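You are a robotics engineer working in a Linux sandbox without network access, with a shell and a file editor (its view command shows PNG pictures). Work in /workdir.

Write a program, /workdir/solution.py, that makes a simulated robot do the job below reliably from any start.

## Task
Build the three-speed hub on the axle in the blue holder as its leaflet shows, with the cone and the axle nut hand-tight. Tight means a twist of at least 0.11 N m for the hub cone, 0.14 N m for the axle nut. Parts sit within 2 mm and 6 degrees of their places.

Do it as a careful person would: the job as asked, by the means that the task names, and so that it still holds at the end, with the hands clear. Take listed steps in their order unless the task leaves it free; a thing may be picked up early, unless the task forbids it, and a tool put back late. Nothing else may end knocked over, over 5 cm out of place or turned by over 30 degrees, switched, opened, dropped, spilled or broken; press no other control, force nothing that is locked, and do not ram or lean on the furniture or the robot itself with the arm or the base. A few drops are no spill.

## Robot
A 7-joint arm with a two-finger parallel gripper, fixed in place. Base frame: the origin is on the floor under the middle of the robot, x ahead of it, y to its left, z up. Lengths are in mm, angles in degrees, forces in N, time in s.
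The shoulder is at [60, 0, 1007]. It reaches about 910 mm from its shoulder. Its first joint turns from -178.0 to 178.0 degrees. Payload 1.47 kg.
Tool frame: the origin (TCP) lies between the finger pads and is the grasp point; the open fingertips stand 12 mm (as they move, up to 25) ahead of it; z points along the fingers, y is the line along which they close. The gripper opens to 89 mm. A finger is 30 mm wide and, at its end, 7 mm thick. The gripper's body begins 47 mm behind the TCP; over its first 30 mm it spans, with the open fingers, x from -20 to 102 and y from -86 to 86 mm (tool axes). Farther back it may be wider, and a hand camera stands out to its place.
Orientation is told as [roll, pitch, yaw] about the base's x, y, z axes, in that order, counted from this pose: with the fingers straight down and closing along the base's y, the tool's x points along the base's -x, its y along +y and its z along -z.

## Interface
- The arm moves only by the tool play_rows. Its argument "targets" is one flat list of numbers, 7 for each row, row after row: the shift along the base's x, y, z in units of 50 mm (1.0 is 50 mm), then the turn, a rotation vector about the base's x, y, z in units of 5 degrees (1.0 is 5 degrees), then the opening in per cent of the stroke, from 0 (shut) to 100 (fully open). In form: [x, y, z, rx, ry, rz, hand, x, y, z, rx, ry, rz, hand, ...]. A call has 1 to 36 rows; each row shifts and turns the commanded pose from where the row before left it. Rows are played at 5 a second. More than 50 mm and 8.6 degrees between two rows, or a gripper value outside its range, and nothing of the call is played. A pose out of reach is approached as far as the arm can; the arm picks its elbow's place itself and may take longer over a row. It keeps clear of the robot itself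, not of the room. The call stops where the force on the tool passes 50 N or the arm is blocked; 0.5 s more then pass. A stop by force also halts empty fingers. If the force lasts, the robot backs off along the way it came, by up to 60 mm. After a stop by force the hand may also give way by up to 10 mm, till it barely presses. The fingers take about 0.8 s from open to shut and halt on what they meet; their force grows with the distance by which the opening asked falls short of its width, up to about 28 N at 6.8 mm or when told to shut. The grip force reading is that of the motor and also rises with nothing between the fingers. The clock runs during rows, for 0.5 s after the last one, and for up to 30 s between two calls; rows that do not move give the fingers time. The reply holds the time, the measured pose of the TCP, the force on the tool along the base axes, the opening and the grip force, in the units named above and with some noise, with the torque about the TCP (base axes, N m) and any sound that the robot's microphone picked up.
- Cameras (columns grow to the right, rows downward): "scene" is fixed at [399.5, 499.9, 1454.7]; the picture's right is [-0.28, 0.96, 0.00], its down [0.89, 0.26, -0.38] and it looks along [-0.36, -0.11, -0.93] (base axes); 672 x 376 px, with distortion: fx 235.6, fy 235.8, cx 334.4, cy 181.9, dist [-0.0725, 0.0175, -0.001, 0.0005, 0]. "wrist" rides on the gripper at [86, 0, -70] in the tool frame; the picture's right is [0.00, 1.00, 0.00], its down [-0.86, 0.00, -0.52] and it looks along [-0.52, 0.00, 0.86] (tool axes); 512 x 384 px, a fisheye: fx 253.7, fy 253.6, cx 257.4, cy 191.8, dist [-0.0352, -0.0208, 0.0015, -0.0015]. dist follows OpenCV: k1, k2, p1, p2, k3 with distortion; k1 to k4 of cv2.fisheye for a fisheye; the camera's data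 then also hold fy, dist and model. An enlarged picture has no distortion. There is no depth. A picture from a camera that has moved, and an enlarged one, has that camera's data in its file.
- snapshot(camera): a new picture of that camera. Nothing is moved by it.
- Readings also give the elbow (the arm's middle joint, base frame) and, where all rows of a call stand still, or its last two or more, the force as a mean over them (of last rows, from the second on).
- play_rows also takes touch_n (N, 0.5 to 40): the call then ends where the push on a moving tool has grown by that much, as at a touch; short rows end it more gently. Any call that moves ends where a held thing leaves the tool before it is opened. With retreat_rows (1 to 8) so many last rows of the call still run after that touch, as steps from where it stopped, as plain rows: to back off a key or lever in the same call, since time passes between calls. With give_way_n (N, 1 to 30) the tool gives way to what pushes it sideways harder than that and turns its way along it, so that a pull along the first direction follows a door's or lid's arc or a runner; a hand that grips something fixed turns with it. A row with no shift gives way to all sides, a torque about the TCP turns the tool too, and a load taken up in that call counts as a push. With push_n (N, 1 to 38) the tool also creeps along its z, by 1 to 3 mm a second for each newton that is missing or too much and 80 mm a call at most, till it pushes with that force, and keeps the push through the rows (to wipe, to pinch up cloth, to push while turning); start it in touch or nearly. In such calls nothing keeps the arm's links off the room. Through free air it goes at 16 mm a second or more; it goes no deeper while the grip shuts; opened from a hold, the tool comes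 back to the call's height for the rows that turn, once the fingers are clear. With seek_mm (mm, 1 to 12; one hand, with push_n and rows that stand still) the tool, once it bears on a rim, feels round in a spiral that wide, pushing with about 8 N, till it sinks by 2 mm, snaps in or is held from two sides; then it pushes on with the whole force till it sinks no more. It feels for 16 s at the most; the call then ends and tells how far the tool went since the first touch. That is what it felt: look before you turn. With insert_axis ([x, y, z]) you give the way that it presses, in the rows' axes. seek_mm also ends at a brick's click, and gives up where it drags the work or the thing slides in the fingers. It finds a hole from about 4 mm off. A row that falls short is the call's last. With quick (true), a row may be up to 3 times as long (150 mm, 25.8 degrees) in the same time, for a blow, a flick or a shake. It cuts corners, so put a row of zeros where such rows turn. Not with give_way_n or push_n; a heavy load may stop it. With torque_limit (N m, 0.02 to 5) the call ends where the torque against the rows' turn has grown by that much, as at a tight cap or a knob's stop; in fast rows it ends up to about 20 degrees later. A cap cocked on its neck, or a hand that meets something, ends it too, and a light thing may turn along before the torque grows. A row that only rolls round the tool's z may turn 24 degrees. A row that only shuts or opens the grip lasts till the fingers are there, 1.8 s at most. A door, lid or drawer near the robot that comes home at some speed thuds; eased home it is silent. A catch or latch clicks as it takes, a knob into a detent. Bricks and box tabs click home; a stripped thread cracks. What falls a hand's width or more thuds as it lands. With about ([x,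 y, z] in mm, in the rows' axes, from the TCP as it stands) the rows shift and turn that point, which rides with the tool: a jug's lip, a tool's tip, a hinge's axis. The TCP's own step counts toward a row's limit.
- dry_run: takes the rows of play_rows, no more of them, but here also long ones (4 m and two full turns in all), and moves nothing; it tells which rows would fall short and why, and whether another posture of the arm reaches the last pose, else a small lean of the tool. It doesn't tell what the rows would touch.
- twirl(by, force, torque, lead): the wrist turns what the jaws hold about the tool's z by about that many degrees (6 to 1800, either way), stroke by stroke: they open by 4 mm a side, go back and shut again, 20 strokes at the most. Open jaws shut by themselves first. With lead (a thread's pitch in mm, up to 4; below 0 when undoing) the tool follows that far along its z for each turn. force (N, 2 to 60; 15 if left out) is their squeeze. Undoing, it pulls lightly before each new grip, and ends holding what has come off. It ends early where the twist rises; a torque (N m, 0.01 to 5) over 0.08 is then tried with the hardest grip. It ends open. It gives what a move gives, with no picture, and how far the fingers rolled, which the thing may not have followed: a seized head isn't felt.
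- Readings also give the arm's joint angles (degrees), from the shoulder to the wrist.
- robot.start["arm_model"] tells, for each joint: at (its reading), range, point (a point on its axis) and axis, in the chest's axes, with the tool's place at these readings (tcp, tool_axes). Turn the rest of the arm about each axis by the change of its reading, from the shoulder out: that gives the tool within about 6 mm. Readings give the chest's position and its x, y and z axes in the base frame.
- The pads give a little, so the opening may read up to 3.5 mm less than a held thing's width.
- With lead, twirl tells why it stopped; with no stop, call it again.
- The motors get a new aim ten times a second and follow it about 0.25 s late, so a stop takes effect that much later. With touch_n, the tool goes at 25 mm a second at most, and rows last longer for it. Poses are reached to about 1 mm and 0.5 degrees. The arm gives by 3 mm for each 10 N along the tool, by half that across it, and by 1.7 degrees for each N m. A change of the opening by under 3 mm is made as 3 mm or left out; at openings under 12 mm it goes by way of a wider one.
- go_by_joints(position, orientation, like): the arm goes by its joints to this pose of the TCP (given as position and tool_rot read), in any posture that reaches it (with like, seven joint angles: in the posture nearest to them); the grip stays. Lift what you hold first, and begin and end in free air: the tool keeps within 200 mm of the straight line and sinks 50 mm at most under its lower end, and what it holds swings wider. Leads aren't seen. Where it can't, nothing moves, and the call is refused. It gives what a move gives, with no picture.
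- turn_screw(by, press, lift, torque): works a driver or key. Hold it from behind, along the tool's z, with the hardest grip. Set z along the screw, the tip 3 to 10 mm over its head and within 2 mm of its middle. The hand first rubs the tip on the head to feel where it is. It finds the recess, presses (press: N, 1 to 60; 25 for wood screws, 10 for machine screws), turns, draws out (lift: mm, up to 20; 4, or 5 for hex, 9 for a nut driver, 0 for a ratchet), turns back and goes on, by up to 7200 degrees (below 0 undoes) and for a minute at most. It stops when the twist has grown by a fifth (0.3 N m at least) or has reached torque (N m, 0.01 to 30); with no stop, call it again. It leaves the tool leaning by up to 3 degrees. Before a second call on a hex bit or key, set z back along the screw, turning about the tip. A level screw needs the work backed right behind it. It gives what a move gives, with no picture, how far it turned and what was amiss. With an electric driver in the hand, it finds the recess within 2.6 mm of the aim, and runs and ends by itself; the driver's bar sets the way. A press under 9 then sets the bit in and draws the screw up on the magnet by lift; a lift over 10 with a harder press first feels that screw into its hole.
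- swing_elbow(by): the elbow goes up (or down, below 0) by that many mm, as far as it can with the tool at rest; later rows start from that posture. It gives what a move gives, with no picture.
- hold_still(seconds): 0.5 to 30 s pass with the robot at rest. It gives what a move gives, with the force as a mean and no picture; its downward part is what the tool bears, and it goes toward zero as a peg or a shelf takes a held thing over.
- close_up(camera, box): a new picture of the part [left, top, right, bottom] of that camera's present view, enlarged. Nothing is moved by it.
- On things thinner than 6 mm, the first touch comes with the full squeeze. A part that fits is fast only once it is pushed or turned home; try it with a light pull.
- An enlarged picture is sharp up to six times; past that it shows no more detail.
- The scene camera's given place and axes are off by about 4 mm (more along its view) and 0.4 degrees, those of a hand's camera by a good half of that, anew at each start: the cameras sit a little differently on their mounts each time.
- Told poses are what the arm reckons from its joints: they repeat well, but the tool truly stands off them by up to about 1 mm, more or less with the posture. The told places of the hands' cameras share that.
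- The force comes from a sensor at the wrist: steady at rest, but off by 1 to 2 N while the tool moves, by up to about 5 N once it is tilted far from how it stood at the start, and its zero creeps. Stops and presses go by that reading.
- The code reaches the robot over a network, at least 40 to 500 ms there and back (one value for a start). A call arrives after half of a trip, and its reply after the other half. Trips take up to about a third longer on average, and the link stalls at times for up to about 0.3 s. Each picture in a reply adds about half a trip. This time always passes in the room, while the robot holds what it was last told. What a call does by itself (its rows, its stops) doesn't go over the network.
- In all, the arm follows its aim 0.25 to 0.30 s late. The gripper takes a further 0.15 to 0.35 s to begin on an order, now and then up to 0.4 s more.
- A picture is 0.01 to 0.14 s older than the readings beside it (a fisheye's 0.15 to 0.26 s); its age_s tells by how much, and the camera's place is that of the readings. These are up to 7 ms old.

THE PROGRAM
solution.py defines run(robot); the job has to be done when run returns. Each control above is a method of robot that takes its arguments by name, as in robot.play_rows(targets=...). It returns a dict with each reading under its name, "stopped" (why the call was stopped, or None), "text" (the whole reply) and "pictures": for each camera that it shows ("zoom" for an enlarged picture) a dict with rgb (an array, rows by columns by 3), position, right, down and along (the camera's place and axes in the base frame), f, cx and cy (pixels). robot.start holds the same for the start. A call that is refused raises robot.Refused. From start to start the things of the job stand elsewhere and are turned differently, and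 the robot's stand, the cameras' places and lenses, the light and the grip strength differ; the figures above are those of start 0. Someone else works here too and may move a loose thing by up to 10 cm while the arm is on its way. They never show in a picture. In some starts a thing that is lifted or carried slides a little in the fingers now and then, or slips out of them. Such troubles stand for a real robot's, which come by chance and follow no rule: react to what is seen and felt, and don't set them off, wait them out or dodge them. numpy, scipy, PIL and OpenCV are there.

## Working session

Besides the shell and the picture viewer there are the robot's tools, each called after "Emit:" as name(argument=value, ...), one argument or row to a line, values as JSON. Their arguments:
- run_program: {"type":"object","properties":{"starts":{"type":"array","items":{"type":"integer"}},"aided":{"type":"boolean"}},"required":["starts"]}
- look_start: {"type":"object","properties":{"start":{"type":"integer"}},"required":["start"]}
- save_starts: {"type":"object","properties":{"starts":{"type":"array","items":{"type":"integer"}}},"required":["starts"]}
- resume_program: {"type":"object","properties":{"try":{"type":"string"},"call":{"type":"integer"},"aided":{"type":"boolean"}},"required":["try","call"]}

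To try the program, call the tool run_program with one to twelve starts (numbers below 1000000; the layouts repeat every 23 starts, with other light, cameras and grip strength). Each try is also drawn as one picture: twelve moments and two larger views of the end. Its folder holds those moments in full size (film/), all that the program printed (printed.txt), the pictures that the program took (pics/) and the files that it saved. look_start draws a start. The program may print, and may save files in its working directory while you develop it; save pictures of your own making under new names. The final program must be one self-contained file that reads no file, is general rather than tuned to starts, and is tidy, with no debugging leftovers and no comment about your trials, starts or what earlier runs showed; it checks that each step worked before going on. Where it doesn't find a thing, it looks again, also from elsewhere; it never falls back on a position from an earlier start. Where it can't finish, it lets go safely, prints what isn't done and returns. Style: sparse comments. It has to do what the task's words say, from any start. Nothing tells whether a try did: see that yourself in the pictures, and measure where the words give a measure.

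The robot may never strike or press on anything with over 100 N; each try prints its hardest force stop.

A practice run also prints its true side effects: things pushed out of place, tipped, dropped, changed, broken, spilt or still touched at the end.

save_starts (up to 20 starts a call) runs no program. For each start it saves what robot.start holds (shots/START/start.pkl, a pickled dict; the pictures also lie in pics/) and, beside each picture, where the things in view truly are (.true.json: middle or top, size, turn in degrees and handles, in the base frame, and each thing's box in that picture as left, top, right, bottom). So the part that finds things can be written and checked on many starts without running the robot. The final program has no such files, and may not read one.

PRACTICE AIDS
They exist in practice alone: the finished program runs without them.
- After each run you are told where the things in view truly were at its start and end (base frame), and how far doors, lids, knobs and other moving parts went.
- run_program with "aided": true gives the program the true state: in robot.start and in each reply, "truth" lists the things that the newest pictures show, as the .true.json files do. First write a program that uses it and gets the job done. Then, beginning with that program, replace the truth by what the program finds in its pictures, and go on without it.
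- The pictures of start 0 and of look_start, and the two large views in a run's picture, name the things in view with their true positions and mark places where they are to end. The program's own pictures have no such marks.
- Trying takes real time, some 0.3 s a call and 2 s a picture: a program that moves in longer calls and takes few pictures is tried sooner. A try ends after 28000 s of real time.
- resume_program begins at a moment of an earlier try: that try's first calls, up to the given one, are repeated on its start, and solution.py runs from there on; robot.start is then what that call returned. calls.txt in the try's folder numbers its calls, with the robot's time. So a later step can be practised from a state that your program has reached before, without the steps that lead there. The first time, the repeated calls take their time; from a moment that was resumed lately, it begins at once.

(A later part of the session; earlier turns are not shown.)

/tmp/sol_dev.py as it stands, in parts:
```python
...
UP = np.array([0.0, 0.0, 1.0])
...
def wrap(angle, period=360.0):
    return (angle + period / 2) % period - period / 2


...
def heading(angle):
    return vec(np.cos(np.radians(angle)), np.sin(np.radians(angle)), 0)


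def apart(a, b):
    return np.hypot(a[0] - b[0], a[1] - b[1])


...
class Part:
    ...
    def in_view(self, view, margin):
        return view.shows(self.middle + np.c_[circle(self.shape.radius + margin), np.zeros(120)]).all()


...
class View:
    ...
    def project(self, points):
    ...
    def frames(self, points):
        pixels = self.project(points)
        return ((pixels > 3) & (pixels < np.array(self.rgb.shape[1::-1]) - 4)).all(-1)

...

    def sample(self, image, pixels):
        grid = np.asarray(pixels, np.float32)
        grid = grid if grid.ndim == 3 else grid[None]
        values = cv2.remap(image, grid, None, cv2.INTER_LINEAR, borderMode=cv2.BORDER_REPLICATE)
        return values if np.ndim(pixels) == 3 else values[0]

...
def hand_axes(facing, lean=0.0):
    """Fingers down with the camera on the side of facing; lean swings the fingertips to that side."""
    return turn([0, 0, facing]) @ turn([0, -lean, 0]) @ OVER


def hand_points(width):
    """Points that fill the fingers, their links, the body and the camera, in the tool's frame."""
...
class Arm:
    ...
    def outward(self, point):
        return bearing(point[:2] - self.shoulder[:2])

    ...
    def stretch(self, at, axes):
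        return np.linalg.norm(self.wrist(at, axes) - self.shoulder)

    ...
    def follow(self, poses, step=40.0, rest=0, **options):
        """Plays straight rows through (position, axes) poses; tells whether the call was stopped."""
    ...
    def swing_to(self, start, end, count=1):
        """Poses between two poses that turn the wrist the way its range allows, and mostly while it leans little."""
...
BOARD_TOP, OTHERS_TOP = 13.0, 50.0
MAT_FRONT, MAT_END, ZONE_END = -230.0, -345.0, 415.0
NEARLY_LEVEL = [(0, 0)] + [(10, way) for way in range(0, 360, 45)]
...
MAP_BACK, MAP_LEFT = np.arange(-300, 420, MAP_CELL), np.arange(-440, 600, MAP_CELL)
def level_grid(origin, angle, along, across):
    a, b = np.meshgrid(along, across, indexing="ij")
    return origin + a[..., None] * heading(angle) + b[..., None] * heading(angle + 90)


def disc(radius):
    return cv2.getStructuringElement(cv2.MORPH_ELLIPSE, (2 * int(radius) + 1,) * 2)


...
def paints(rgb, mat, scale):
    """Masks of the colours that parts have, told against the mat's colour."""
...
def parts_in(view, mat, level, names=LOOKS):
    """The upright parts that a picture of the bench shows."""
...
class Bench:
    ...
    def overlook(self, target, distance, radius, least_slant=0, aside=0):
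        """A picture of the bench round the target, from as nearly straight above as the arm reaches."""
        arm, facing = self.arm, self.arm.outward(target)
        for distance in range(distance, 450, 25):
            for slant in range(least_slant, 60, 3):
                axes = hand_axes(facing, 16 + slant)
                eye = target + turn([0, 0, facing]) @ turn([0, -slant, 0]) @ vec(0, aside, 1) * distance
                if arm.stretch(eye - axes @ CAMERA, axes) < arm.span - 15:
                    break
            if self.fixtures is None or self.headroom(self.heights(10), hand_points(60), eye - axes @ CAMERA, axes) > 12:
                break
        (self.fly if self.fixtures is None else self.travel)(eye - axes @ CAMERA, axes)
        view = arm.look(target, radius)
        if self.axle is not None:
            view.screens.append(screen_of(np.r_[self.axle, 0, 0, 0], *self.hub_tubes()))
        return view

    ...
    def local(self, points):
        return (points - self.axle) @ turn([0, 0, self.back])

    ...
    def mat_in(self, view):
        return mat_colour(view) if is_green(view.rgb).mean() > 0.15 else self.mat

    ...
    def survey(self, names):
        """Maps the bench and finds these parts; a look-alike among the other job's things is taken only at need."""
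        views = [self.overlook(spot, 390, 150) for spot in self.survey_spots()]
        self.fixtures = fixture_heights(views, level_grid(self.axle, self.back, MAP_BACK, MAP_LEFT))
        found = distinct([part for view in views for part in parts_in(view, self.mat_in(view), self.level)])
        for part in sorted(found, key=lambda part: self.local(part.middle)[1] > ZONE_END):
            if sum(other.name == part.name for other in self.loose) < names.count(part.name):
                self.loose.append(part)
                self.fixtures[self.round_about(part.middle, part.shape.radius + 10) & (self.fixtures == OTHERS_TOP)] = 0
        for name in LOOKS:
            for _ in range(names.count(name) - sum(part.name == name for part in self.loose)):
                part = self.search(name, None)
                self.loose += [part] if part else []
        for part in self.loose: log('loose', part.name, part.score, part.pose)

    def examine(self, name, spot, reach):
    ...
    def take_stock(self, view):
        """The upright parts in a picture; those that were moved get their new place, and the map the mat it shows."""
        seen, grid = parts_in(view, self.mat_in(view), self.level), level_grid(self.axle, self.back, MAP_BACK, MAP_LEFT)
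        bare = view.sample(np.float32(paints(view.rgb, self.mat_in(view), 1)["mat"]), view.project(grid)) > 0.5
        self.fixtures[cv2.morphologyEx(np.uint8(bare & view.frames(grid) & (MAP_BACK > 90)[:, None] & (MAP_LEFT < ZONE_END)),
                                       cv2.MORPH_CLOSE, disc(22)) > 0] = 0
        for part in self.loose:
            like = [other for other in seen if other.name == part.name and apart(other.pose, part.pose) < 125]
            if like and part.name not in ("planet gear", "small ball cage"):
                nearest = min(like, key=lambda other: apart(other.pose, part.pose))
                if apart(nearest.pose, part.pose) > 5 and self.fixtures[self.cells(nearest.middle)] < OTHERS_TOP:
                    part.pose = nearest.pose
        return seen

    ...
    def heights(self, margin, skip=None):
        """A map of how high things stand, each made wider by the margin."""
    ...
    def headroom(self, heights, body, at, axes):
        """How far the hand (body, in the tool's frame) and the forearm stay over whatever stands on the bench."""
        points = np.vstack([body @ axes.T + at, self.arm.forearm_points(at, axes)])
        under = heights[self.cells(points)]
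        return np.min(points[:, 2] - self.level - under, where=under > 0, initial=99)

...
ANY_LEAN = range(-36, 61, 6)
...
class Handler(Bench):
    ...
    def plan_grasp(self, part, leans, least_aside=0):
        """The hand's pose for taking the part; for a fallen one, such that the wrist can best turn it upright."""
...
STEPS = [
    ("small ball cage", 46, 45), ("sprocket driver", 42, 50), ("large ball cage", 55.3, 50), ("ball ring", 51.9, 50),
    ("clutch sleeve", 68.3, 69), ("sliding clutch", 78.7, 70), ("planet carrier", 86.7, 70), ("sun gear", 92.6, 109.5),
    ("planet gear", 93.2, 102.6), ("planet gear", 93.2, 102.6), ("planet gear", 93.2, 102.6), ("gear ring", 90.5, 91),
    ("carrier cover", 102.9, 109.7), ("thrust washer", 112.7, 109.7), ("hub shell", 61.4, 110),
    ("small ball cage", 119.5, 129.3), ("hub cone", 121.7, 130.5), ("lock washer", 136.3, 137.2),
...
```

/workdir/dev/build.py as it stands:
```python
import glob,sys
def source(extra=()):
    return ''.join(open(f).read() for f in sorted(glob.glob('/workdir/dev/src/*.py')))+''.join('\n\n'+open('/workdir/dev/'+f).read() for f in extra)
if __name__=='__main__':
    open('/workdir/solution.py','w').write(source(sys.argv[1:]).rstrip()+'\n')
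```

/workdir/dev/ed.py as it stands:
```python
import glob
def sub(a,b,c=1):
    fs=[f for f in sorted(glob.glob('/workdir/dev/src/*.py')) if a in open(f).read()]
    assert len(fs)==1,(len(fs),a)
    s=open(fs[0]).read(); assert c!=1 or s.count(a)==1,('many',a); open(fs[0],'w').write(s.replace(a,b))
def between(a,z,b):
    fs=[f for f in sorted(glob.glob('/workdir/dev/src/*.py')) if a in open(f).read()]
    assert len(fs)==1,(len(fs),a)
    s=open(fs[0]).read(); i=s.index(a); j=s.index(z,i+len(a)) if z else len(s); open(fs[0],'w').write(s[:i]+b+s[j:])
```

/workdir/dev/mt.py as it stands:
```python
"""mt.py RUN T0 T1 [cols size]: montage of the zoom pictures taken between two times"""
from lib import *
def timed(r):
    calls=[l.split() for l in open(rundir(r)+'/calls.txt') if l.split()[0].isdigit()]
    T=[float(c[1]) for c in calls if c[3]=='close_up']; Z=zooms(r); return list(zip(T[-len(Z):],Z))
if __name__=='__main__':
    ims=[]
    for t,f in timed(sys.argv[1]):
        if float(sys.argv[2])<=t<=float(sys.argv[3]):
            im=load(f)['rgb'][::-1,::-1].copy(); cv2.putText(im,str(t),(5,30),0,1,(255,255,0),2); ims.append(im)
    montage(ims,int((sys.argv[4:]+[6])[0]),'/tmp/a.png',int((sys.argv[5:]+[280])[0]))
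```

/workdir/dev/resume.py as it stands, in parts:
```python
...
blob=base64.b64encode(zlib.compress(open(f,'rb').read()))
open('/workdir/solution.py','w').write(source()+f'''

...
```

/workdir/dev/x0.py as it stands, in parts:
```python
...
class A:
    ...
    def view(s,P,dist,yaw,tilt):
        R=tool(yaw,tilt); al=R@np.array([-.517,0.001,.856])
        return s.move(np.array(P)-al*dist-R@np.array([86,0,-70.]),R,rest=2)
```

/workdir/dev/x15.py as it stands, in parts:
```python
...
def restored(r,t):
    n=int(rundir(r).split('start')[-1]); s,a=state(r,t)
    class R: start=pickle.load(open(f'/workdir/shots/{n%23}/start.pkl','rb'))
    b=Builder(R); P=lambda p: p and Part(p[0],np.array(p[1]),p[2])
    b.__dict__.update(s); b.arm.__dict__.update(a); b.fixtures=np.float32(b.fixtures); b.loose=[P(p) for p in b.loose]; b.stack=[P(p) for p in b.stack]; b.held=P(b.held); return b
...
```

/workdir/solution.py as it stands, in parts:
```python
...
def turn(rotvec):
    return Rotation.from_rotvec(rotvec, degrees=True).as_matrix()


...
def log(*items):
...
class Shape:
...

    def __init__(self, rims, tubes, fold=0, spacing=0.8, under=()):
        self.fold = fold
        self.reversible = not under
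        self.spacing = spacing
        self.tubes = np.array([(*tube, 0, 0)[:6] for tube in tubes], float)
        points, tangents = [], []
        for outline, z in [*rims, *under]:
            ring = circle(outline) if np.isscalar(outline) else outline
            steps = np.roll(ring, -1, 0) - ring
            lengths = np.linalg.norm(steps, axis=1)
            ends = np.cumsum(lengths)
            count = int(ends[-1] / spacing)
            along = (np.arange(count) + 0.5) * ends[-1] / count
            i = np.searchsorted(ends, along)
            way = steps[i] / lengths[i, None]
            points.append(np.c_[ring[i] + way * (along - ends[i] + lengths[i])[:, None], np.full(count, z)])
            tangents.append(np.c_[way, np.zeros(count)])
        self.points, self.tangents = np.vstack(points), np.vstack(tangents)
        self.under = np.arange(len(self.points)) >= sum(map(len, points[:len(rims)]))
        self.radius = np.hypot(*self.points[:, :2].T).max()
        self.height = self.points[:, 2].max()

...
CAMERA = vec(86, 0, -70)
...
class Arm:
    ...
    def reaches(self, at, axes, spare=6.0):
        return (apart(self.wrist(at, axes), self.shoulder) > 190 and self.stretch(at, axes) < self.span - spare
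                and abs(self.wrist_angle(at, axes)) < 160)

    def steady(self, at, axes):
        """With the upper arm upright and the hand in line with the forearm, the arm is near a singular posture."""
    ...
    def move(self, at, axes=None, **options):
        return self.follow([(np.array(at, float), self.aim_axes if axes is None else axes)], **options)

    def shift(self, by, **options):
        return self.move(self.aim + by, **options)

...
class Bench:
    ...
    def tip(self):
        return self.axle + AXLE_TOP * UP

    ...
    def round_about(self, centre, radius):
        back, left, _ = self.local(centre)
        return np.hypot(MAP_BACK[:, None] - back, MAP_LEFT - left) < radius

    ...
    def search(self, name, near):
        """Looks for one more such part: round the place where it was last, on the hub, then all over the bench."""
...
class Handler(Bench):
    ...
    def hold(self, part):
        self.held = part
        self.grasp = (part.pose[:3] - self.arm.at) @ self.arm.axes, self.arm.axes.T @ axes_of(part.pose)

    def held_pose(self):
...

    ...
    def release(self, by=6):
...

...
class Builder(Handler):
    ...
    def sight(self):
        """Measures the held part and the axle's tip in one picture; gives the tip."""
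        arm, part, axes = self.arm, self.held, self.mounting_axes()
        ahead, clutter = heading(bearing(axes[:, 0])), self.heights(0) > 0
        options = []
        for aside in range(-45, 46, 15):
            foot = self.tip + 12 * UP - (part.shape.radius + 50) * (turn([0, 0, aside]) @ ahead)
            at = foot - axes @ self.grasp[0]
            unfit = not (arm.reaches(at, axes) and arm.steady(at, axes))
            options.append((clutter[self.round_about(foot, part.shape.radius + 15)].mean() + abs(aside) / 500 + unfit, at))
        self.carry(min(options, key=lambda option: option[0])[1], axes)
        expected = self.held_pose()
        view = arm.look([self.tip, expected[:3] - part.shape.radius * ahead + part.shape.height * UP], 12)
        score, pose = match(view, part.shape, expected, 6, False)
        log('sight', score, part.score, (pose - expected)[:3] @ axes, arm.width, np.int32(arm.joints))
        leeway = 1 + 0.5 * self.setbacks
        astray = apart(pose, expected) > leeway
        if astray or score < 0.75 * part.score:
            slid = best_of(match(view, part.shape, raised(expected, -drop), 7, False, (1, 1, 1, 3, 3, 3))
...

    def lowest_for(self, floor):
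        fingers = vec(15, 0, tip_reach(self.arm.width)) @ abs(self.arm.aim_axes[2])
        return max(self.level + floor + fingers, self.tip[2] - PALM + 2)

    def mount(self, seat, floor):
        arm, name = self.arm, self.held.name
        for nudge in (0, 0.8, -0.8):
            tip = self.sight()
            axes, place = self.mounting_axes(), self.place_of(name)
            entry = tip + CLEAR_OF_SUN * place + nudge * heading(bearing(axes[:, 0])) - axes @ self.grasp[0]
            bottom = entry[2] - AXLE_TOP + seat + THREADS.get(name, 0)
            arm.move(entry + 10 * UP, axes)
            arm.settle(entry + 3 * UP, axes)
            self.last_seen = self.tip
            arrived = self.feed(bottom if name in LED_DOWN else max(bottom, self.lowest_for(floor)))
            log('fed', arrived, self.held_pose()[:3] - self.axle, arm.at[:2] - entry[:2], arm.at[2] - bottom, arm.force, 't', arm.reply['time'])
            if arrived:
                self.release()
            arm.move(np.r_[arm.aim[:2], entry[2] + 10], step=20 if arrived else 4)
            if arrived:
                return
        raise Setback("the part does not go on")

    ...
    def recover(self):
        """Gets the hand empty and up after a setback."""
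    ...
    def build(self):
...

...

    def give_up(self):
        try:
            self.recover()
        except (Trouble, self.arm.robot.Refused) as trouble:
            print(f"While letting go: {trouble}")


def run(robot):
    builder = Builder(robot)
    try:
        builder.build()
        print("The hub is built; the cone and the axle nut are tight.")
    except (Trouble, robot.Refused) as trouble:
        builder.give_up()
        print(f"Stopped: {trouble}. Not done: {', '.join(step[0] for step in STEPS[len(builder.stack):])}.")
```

```bash
cd /workdir/dev; cat > x20.py <<'E'
"""graspable zone round the holder: smallest free distance by direction (0 = outward)"""
from x15 import *
for r in sys.argv[1:]:
    b=restored(r,0); b.loose=[]; out=b.arm.outward(b.axle)
    print(r,'r=%.0f'%apart(b.axle,b.arm.shoulder),'back-out=%.0f'%wrap(b.back-out))
    hub=[Part(name, np.r_[b.axle + seat * UP, 0, 0, 0]) for name, seat, _ in STEPS]
    for k in (0,3,4,6,9,13,15,16,17,18):
        name=STEPS[k][0]; b.stack=hub[:k]; row=[]
        for d in (0,60,120,150,180,210,240,300):
            worst=0
            for dist in range(100,39,-10):
                spot=b.axle+dist*heading(out+d); bk,lf,_=b.local(spot)
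                z=7 if abs(bk)<34 and abs(lf)<48 else 0
                p=Part(name,np.r_[spot+z*UP,0,0,0])
                if not b.plan_grasp(p,ANY_LEAN): worst=dist; break
            row.append('%3d'%worst)
        print('  %-16s'%name,*row,flush=True)
E
time (python3 x20.py 044_start49 > /tmp/o1 & python3 x20.py 044_start46 > /tmp/o2; wait); cat /tmp/o1 /tmp/o2
```

```text
044_start49 r=561 back-out=-19
  small ball cage   40  50  50  40  40  40  50  50
  ball ring         50  40   0  40  40   0  40  40
  clutch sleeve     50  50  50  50  50  50  50  50
  planet carrier    50  50  40  40  40  40  40  50
  planet gear       60  50  50  50  50  50  50  60
  thrust washer     70  50  50  50  50  50  50  70
  small ball cage   70  50  50  50  50  50  50  70
  hub cone          70  50  50  50  50  50  50  60
  lock washer       70  50  50  50  50  50  50  70
  axle nut          70  50  60  50  50  50  50  70
044_start46 r=627 back-out=-32
  small ball cage   40  50  50  40  40  40  50  50
  ball ring         50  50  40   0  40   0  50  50
  clutch sleeve     50  50  50  50  50  50  50  50
  planet carrier    50  50  50  40  40  40  50  50
  planet gear       60  60  50  50  50  50  50  60
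  thrust washer     90  60  50  50  50  50  50  70
  small ball cage   90  60  50  50  50  50  50  70
  hub cone         100  60  50  50  50  50  50  60
  lock washer      100  60  50  50  50  50  50  60
  axle nut         100  70  50  60  50  60  50  70
real	7m2.503s
user	13m11.964s
sys	0m1.388s
```

```bash
cd /workdir/dev; cat > /tmp/e.py <<'E'
import sys; sys.path.insert(0,'/workdir/dev')
from ed import *
sub('''            foot = self.tip + 12 * UP - (part.shape.radius + 50) * (turn([0, 0, aside]) @ ahead)
            at = foot - axes @ self.grasp[0]
            unfit = not (arm.reaches(at, axes) and arm.steady(at, axes))
            options.append((clutter[self.round_about(foot, part.shape.radius + 15)].mean() + abs(aside) / 500 + unfit, at))
''','''            foot = self.tip + 12 * UP - max(part.shape.radius + 50, 72) * (turn([0, 0, aside]) @ ahead)
            at = foot - axes @ self.grasp[0]
            unfit = not (arm.reaches(at, axes) and arm.steady(at, axes))
            beneath = clutter[self.round_about(foot, part.shape.radius + 15)].mean()
            options.append((beneath + abs(aside) / 500 + unfit, at))
''')
sub('''        arm, name = self.arm, self.held.name
        for nudge in (0, 0.8, -0.8):
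''','''        arm, name, as_picked = self.arm, self.held.name, self.grasp[0]
        for nudge in (0, 0.8, -0.8):
''')
sub('''            if arrived:
                self.release()
            arm.move(''','''            if arrived:
                self.release()
            elif np.linalg.norm(self.grasp[0] - as_picked) > 1:
                self.feel_grasp()
            arm.move(''')
sub('''    def lowest_for(self, floor):''','''    def feel_grasp(self):
        """A picture leaves open how far a part has slid along its line of sight; resting on the axle's tip, it tells."""
        pose = self.held_pose()
        ray, rise = pose[:3] - self.arm.at - self.arm.axes @ CAMERA, self.tip[2] - pose[2]
        if abs(rise) < 7:
            self.held.pose = pose + np.r_[ray * rise / ray[2], 0, 0, 0]
            self.hold(self.held)
            log('FELT', rise, self.grasp[0])

    def lowest_for(self, floor):''')
between('''    def give_up(self):''',None,'''    def give_up(self):
        """Leaves the hand empty and clear."""
        try:
            if self.fixtures is not None:
                self.recover()
            else:
                self.arm.shift(40 * UP)
        except (Trouble, self.arm.robot.Refused) as trouble:
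            print(f"While letting go: {trouble}")


def run(robot):
    builder = Builder(robot)
    try:
        builder.build()
        print("The hub is built; the cone and the axle nut are tight.")
    except Exception as trouble:
        log('STOPPED', __import__('traceback').format_exc())
        builder.give_up()
        undone = [name for name, _, _ in STEPS[len(builder.stack):]]
        print(f"Stopped: {trouble}. Not fitted: {', '.join(undone) or 'nothing'}.")
''')
E
python3 /tmp/e.py; cat > final.py <<'E'
"""builds the tidy solution.py: no logging"""
import glob,re,ast,sys
text=''.join(open(f).read() for f in sorted(glob.glob('/workdir/dev/src/*.py')) if '05_log' not in f)
text=''.join(l for l in text.splitlines(True) if not re.search(r'(^\s*|: )log\(',l))
text=re.sub(r'\n{4,}','\n\n\n',text).rstrip()+'\n'
tree=ast.parse(text)
for i,l in enumerate(text.splitlines(),1):
    if len(l)>120: print('long',i,len(l),l)
loads={n.id for n in ast.walk(tree) if isinstance(n,ast.Name) and isinstance(n.ctx,ast.Load)}|{n.attr for n in ast.walk(tree) if isinstance(n,ast.Attribute) and isinstance(n.ctx,ast.Load)}
for n in ast.walk(tree):
    if isinstance(n,(ast.FunctionDef,ast.ClassDef)) and n.name not in loads|{'run','__init__'}: print('unused def',n.name)
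    if isinstance(n,ast.Attribute) and isinstance(n.ctx,ast.Store) and n.attr not in loads: print('unused attr',n.attr)
    if isinstance(n,ast.alias) and (n.asname or n.name) not in loads: print('unused import',n.name)
    if isinstance(n,ast.Name) and n.id not in loads|{'_'}: print('unused name',n.id)
    if isinstance(n,ast.FunctionDef):
        L={m.id for m in ast.walk(n) if isinstance(m,ast.Name) and isinstance(m.ctx,ast.Load)}
        S={m.id for m in ast.walk(n) if isinstance(m,ast.Name) and isinstance(m.ctx,ast.Store)}|{a.arg for a in n.args.args}
        for v in S-L-{'_'}: print('unused local',n.name,v)
open(sys.argv[1] if sys.argv[1:] else '/workdir/solution.py','w').write(text); print(len(text.splitlines()),'lines')
E
python3 final.py /tmp/fin.py
```

```text
long 178 121     "large ball cage": Shape([(22.15, 3.95), (15.45, 3.95), (22.15, 2.05), (15.45, 2.05)], [(15.45, 22.15, 2.05, 3.95)]),
long 189 121                             [(5.1, 24.7, 0, 2.65), (5.1, 21.65, 2.65, 5.9)] + [(0, 2.03, 5.9, 20.2, *at) for at in PINS],
long 196 122     "carrier cover": Shape([(20.35, 3.1), (20.35, 0), (10, 10.3), (5.1, 10.3)] + [(circle(2.45, at), 3.1) for at in PINS],
long 531 122              ((-58, 0, -120), (-30, 18, -81), 9), ((30, 0, -120), (108, 16, -64), 9), ((-45, 0, -290), (45, 52, -80), 15)]
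long 595 125         spread = np.arccos(min(1, (self.upper_arm ** 2 + stretch ** 2 - self.forearm ** 2) / (2 * self.upper_arm * stretch)))
long 658 125         return [(at + (end_at - at) * k, hand_axes(facing + swing * k * (1 + early * (1 - k)), lean + (end_lean - lean) * k))
long 813 126             if any(apart(other.pose, spot) < other.shape.radius > outer + 10 for other in found) or not part.in_view(view, 1):
long 1001 121             if self.fixtures is None or self.headroom(self.heights(10), hand_points(60), eye - axes @ CAMERA, axes) > 12:
long 1039 125         for side, out, aside, up in ((-135, 0, 0, 45), (-45, 10, 35, 95), (45, 10, -35, 95), (135, 0, 0, 45), (0, 0, 0, 40)):
long 1133 125         self.fixtures[cv2.morphologyEx(np.uint8(bare & view.frames(grid) & (MAP_BACK > 90)[:, None] & (MAP_LEFT < ZONE_END)),
long 1297 122         turns = [arm.aim_axes] + [pose[1] for pose in arm.swing_to((arm.aim, arm.aim_axes), (at, axes), length // 24 + 1)]
long 1313 125             if cost < least and all(arm.reaches(place, axes, 0) and arm.steady(place, axes) for place in (at, at + 40 * UP)):
long 1421 121         """Gets the part into the hand, upright and with the wished grasp; one that lies badly is put down anew first."""
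long 1538 121         """A picture leaves open how far a part has slid along its line of sight; resting on the axle's tip, it tells."""
long 1659 124                 snug = arm.follow([(arm.aim, hand_axes(facing - 7.5 * k)) for k in range(1, 33)], torque_limit=0.68 * tight)
unused local sample self
1760 lines
```

```bash
cd /workdir/dev; grep -c "feel_grasp" src/90_build.py; grep -n "max(part.shape.radius + 50, 72)\|except Exception" src/90_build.py; ls final.py; ls ../runs | tail -2
```

```text
2
56:            foot = self.tip + 12 * UP - max(part.shape.radius + 50, 72) * (turn([0, 0, aside]) @ ahead)
334:    except Exception as trouble:
final.py
044_start56
044_start57
```

```bash
cd /workdir/dev; cat > /tmp/e.py <<'E'
import sys; sys.path.insert(0,'/workdir/dev')
from ed import *
sub('''(22.15, 2.05), (15.45, 2.05)], [(15.45, 22.15, 2.05, 3.95)]),''','''(22.15, 2.05), (15.45, 2.05)],
                             [(15.45, 22.15, 2.05, 3.95)]),''')
sub('''(5.1, 21.65, 2.65, 5.9)] + [(0, 2.03''','''(5.1, 21.65, 2.65, 5.9)]
                            + [(0, 2.03''')
sub('''(10, 10.3), (5.1, 10.3)] + [(circle''','''(10, 10.3), (5.1, 10.3)]
                           + [(circle''')
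sub('''(108, 16, -64), 9), ((-45''','''(108, 16, -64), 9),
             ((-45''')
sub('''        spread = np.arccos(min(1, (self.upper_arm ** 2 + stretch ** 2 - self.forearm ** 2) / (2 * self.upper_arm * stretch)))
        rise = np.arcsin(to_wrist[2] / stretch) + spread
''','''        cosine = (self.upper_arm ** 2 + stretch ** 2 - self.forearm ** 2) / (2 * self.upper_arm * stretch)
        rise = np.arcsin(to_wrist[2] / stretch) + np.arccos(min(1, cosine))
''')
sub('''        return [(at + (end_at - at) * k, hand_axes(facing''','''        return [(at + (end_at - at) * k,
                 hand_axes(facing''')
sub('''            if any(apart(other.pose, spot) < other.shape.radius > outer + 10 for other in found) or not part.in_view(view, 1):
''','''            within_larger = any(max(apart(other.pose, spot), outer + 10) < other.shape.radius for other in found)
            if within_larger or not part.in_view(view, 1):
''')
sub('''                if arm.stretch(eye - axes @ CAMERA, axes) < arm.span - 15:
                    break
            if self.fixtures is None or self.headroom(self.heights(10), hand_points(60), eye - axes @ CAMERA, axes) > 12:
                break
        (self.fly if self.fixtures is None else self.travel)(eye - axes @ CAMERA, axes)
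''','''                at = eye - axes @ CAMERA
                if arm.stretch(at, axes) < arm.span - 15:
                    break
            if self.fixtures is None or self.headroom(self.heights(10), hand_points(60), at, axes) > 12:
                break
        (self.fly if self.fixtures is None else self.travel)(at, axes)
''')
sub('''        for side, out, aside, up in ((-135, 0, 0, 45), (-45, 10, 35, 95), (45, 10, -35, 95), (135, 0, 0, 45), (0, 0, 0, 40)):
''','''        stations = (-135, 0, 0, 45), (-45, 10, 35, 95), (45, 10, -35, 95), (135, 0, 0, 45), (0, 0, 0, 40)
        for side, out, aside, up in stations:
''')
between('''        seen, grid = parts_in(view, self.mat_in(view), self.level), level_grid''','''        for part in self.loose:
            like''','''        mat, grid = self.mat_in(view), level_grid(self.axle, self.back, MAP_BACK, MAP_LEFT)
        seen = parts_in(view, mat, self.level)
        bare = view.sample(np.float32(paints(view.rgb, mat, 1)["mat"]), view.project(grid)) > 0.5
        bare &= view.frames(grid) & (MAP_BACK > 90)[:, None] & (MAP_LEFT < ZONE_END)
        self.fixtures[cv2.morphologyEx(np.uint8(bare), cv2.MORPH_CLOSE, disc(22)) > 0] = 0
''')
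sub('''        turns = [arm.aim_axes] + [pose[1] for pose in arm.swing_to((arm.aim, arm.aim_axes), (at, axes), length // 24 + 1)]
        path = []
''','''        swing = arm.swing_to((arm.aim, arm.aim_axes), (at, axes), length // 24 + 1)
        turns, path = [arm.aim_axes] + [turned for _, turned in swing], []
''')
sub('''            if cost < least and all(arm.reaches(place, axes, 0) and arm.steady(place, axes) for place in (at, at + 40 * UP)):
''','''            if cost >= least:
                break
            if all(arm.reaches(place, axes, 0) and arm.steady(place, axes) for place in (at, at + 40 * UP)):
''')
sub('''"""Gets the part into the hand, upright and with the wished grasp; one that lies badly is put down anew first."""''',
    '''"""Gets the part into the hand, upright and held as wished; one that lies badly is put down anew first."""''')
sub('''"""A picture leaves open how far a part has slid along its line of sight; resting on the axle's tip, it tells."""''',
    '''"""Takes how far the part has slid along the line of sight from the height at which it met the axle."""''')
sub('''                snug = arm.follow([(arm.aim, hand_axes(facing - 7.5 * k)) for k in range(1, 33)], torque_limit=0.68 * tight)
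''','''                stroke = [(arm.aim, hand_axes(facing - 7.5 * k)) for k in range(1, 33)]
                snug = arm.follow(stroke, torque_limit=0.68 * tight)
''')
sub('''    def sample(self, image, pixels):''','''    @staticmethod
    def sample(image, pixels):''')
sub('''MAT_FRONT, MAT_END, ZONE_END = ''','''# The job's share of the mat, counted from the holder: to the back (front edge) and to the left (both ends).
MAT_FRONT, MAT_END, ZONE_END = ''')
E
python3 /tmp/e.py && python3 final.py /tmp/fin.py && python3 build.py && python3 mock.py 036_start24 2>&1 | tail -4; grep -n "STEP 17" ../runs/044_start46/log.txt; python3 resume.py 044_start46 966.4
```

```text
1774 lines
The hub cone stands a twist of 0.16 N m.
The axle nut stands a twist of 0.22 N m.
ok 340 calls 705 s sim 16 s cpu
227:STEP 17 lock washer t=966.4
044_start46 ['520', '966.4', 's', 'play_rows'] 966.4
```

Emit:
resume_program(
  try="044_start46",
  call=520,
)

```text
start 46: the program ran to its end; ended at 1262 s after 139 calls; force stops 0; side effects: none; picture: runs/045_start46/film.png
truly, at the start (base frame, mm): small ball cage middle [417.0, 605.0, 761.0], turned -98.0 degrees; sprocket driver middle [525.0, 671.0, 753.0], turned -114.0 degrees; large ball cage middle [590.0, 570.0, 743.0], turned 91.0 degrees; ball ring middle [690.0, 380.0, 747.0], turned -100.0 degrees; sliding clutch middle [676.0, 510.0, 744.0], turned 27.0 degrees; planet carrier middle [575.0, 460.0, 751.0], turned -56.0 degrees; sun gear middle [648.0, 456.0, 744.0], turned -156.0 degrees; planet gear middle [408.0, 304.0, 744.0], turned 134.0 degrees; planet gear middle [408.0, 340.0, 744.0], turned 180.0 degrees; gear ring middle [538.0, 196.0, 746.0], turned 117.0 degrees; carrier cover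 middle [491.0, 359.0, 745.0], turned -55.0 degrees; thrust washer middle [405.0, 514.0, 760.0], turned -98.0 degrees; hub shell middle [654.0, 87.0, 774.0], turned -158.0 degrees; small ball cage middle [411.0, 560.0, 761.0], turned -98.0 degrees; lock washer middle [399.0, 469.0, 760.0], turned -98.0 degrees; hub cone middle [472.0, 296.0, 747.0], turned 66.0 degrees
truly, at the end (base frame, mm): sprocket driver middle [590.0, 335.0, 795.0], turned -139.0 degrees; hub shell middle [590.0, 336.0, 835.0], turned -134.0 degrees; small ball cage middle [590.0, 336.0, 862.0], turned -126.0 degrees; lock washer middle [590.0, 336.0, 878.0], turned -94.0 degrees; hub cone middle [590.0, 335.0, 869.0], turned 42.0 degrees; axle nut middle [590.0, 335.0, 883.0], turned 98.0 degrees; hub leaflet middle [841.0, 324.0, 873.0], turned -89.0 degrees; long peg board middle [408.0, 537.0, 751.0], turned -98.0 degrees
The axle nut stands a twist of 0.23 N m.
done
```

```bash
cd /workdir/dev; grep -v "twist\|stroke\|regrip" ../runs/045_start46/log.txt | cut -c1-130 | head -30; python3 build.py; tail -3 ../solution.py
```

```text
STEP 17 lock washer t=966.4
near lock washer 0.68 [399.14 468.09 759.40 0.00 0.00 0.00] [35 32 22 100 -15 50 9]
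down [-0.44 0.11 0.00] None [0.80 -0.20 0.30]
shut 19.60 27.30 [0.80 -0.10 0.40] 0.56 [-0.12 -0.23 21.22] t 977.50
sight 0.42 0.56 [2.62 -0.12 -0.00] 19.60 [17 18 16 100 -6 61 4]
SLID 0.64 [1.94 -0.24 1.61] [0.00 2.76 -3.60] lock washer 0.42 [2.62 -0.12 -0.00]
tip 0.57 [-0.50 0.39]
touch 8.57 0.00 [-0.80 -0.50 3.20]
touch 8.47 -0.10 [-1.10 -0.70 3.20]
touch 8.47 -0.10 [-1.20 -0.90 3.10]
touch 8.57 0.00 [-0.80 -0.50 3.00]
fed False [-2.66 -0.77 148.87] [-2.36 -1.03] 12.57 [0.60 -0.30 0.50] t 1002.40
FELT 2.13 [4.06 -0.30 20.44]
sight 0.58 0.64 [-0.07 -0.49 0.01] 19.60 [18 22 16 95 -6 68 4]
tip 0.56 [-0.54 0.12]
touch 8.46 -0.90 [-2.50 -1.80 2.50]
touch 7.36 -0.10 [-1.30 -1.20 3.00]
touch 6.96 -1.90 [-0.10 -0.40 -0.10]
fed True [-0.25 -0.29 143.03] [-0.63 -0.78] 6.74 [0.60 -0.50 0.30] t 1024.80
inspect lock washer 0.68 0.77 [0.11 -0.81 0.46 0.00 -0.82 0.61] []
STEP 18 axle nut t=1030.3
near axle nut 0.63 [376.49 240.45 740.40 100.18 0.00 0.00] [20 3 16 143 -1 33 28]
down [0.31 0.05 0.61] None [0.60 -0.40 0.40]
shut 16.80 27.60 [0.70 -0.30 0.50] 0.59 [-0.65 -0.18 25.61] t 1041.40
sight 0.55 0.59 [0.32 -0.18 -0.00] 16.80 [17 19 17 99 -6 62 4]
tip 0.61 [-0.24 0.30]
touch 4.51 -0.20 [-0.80 -1.80 2.60]
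fed True [-0.11 -1.10 145.11] [0.15 -1.42] -0.09 [0.60 -1.30 0.20] t 1058.40
inspect axle nut 0.60 1.00 [-0.57 -1.17 6.26 3.49 -0.61 1.19] []
inspect axle nut 0.39 1.00 [0.14 -0.94 1.09 38.47 -0.20 1.18] []
        builder.give_up()
        undone = [name for name, _, _ in STEPS[len(builder.stack):]]
        print(f"Stopped: {trouble}. Not fitted: {', '.join(undone) or 'nothing'}.")
```

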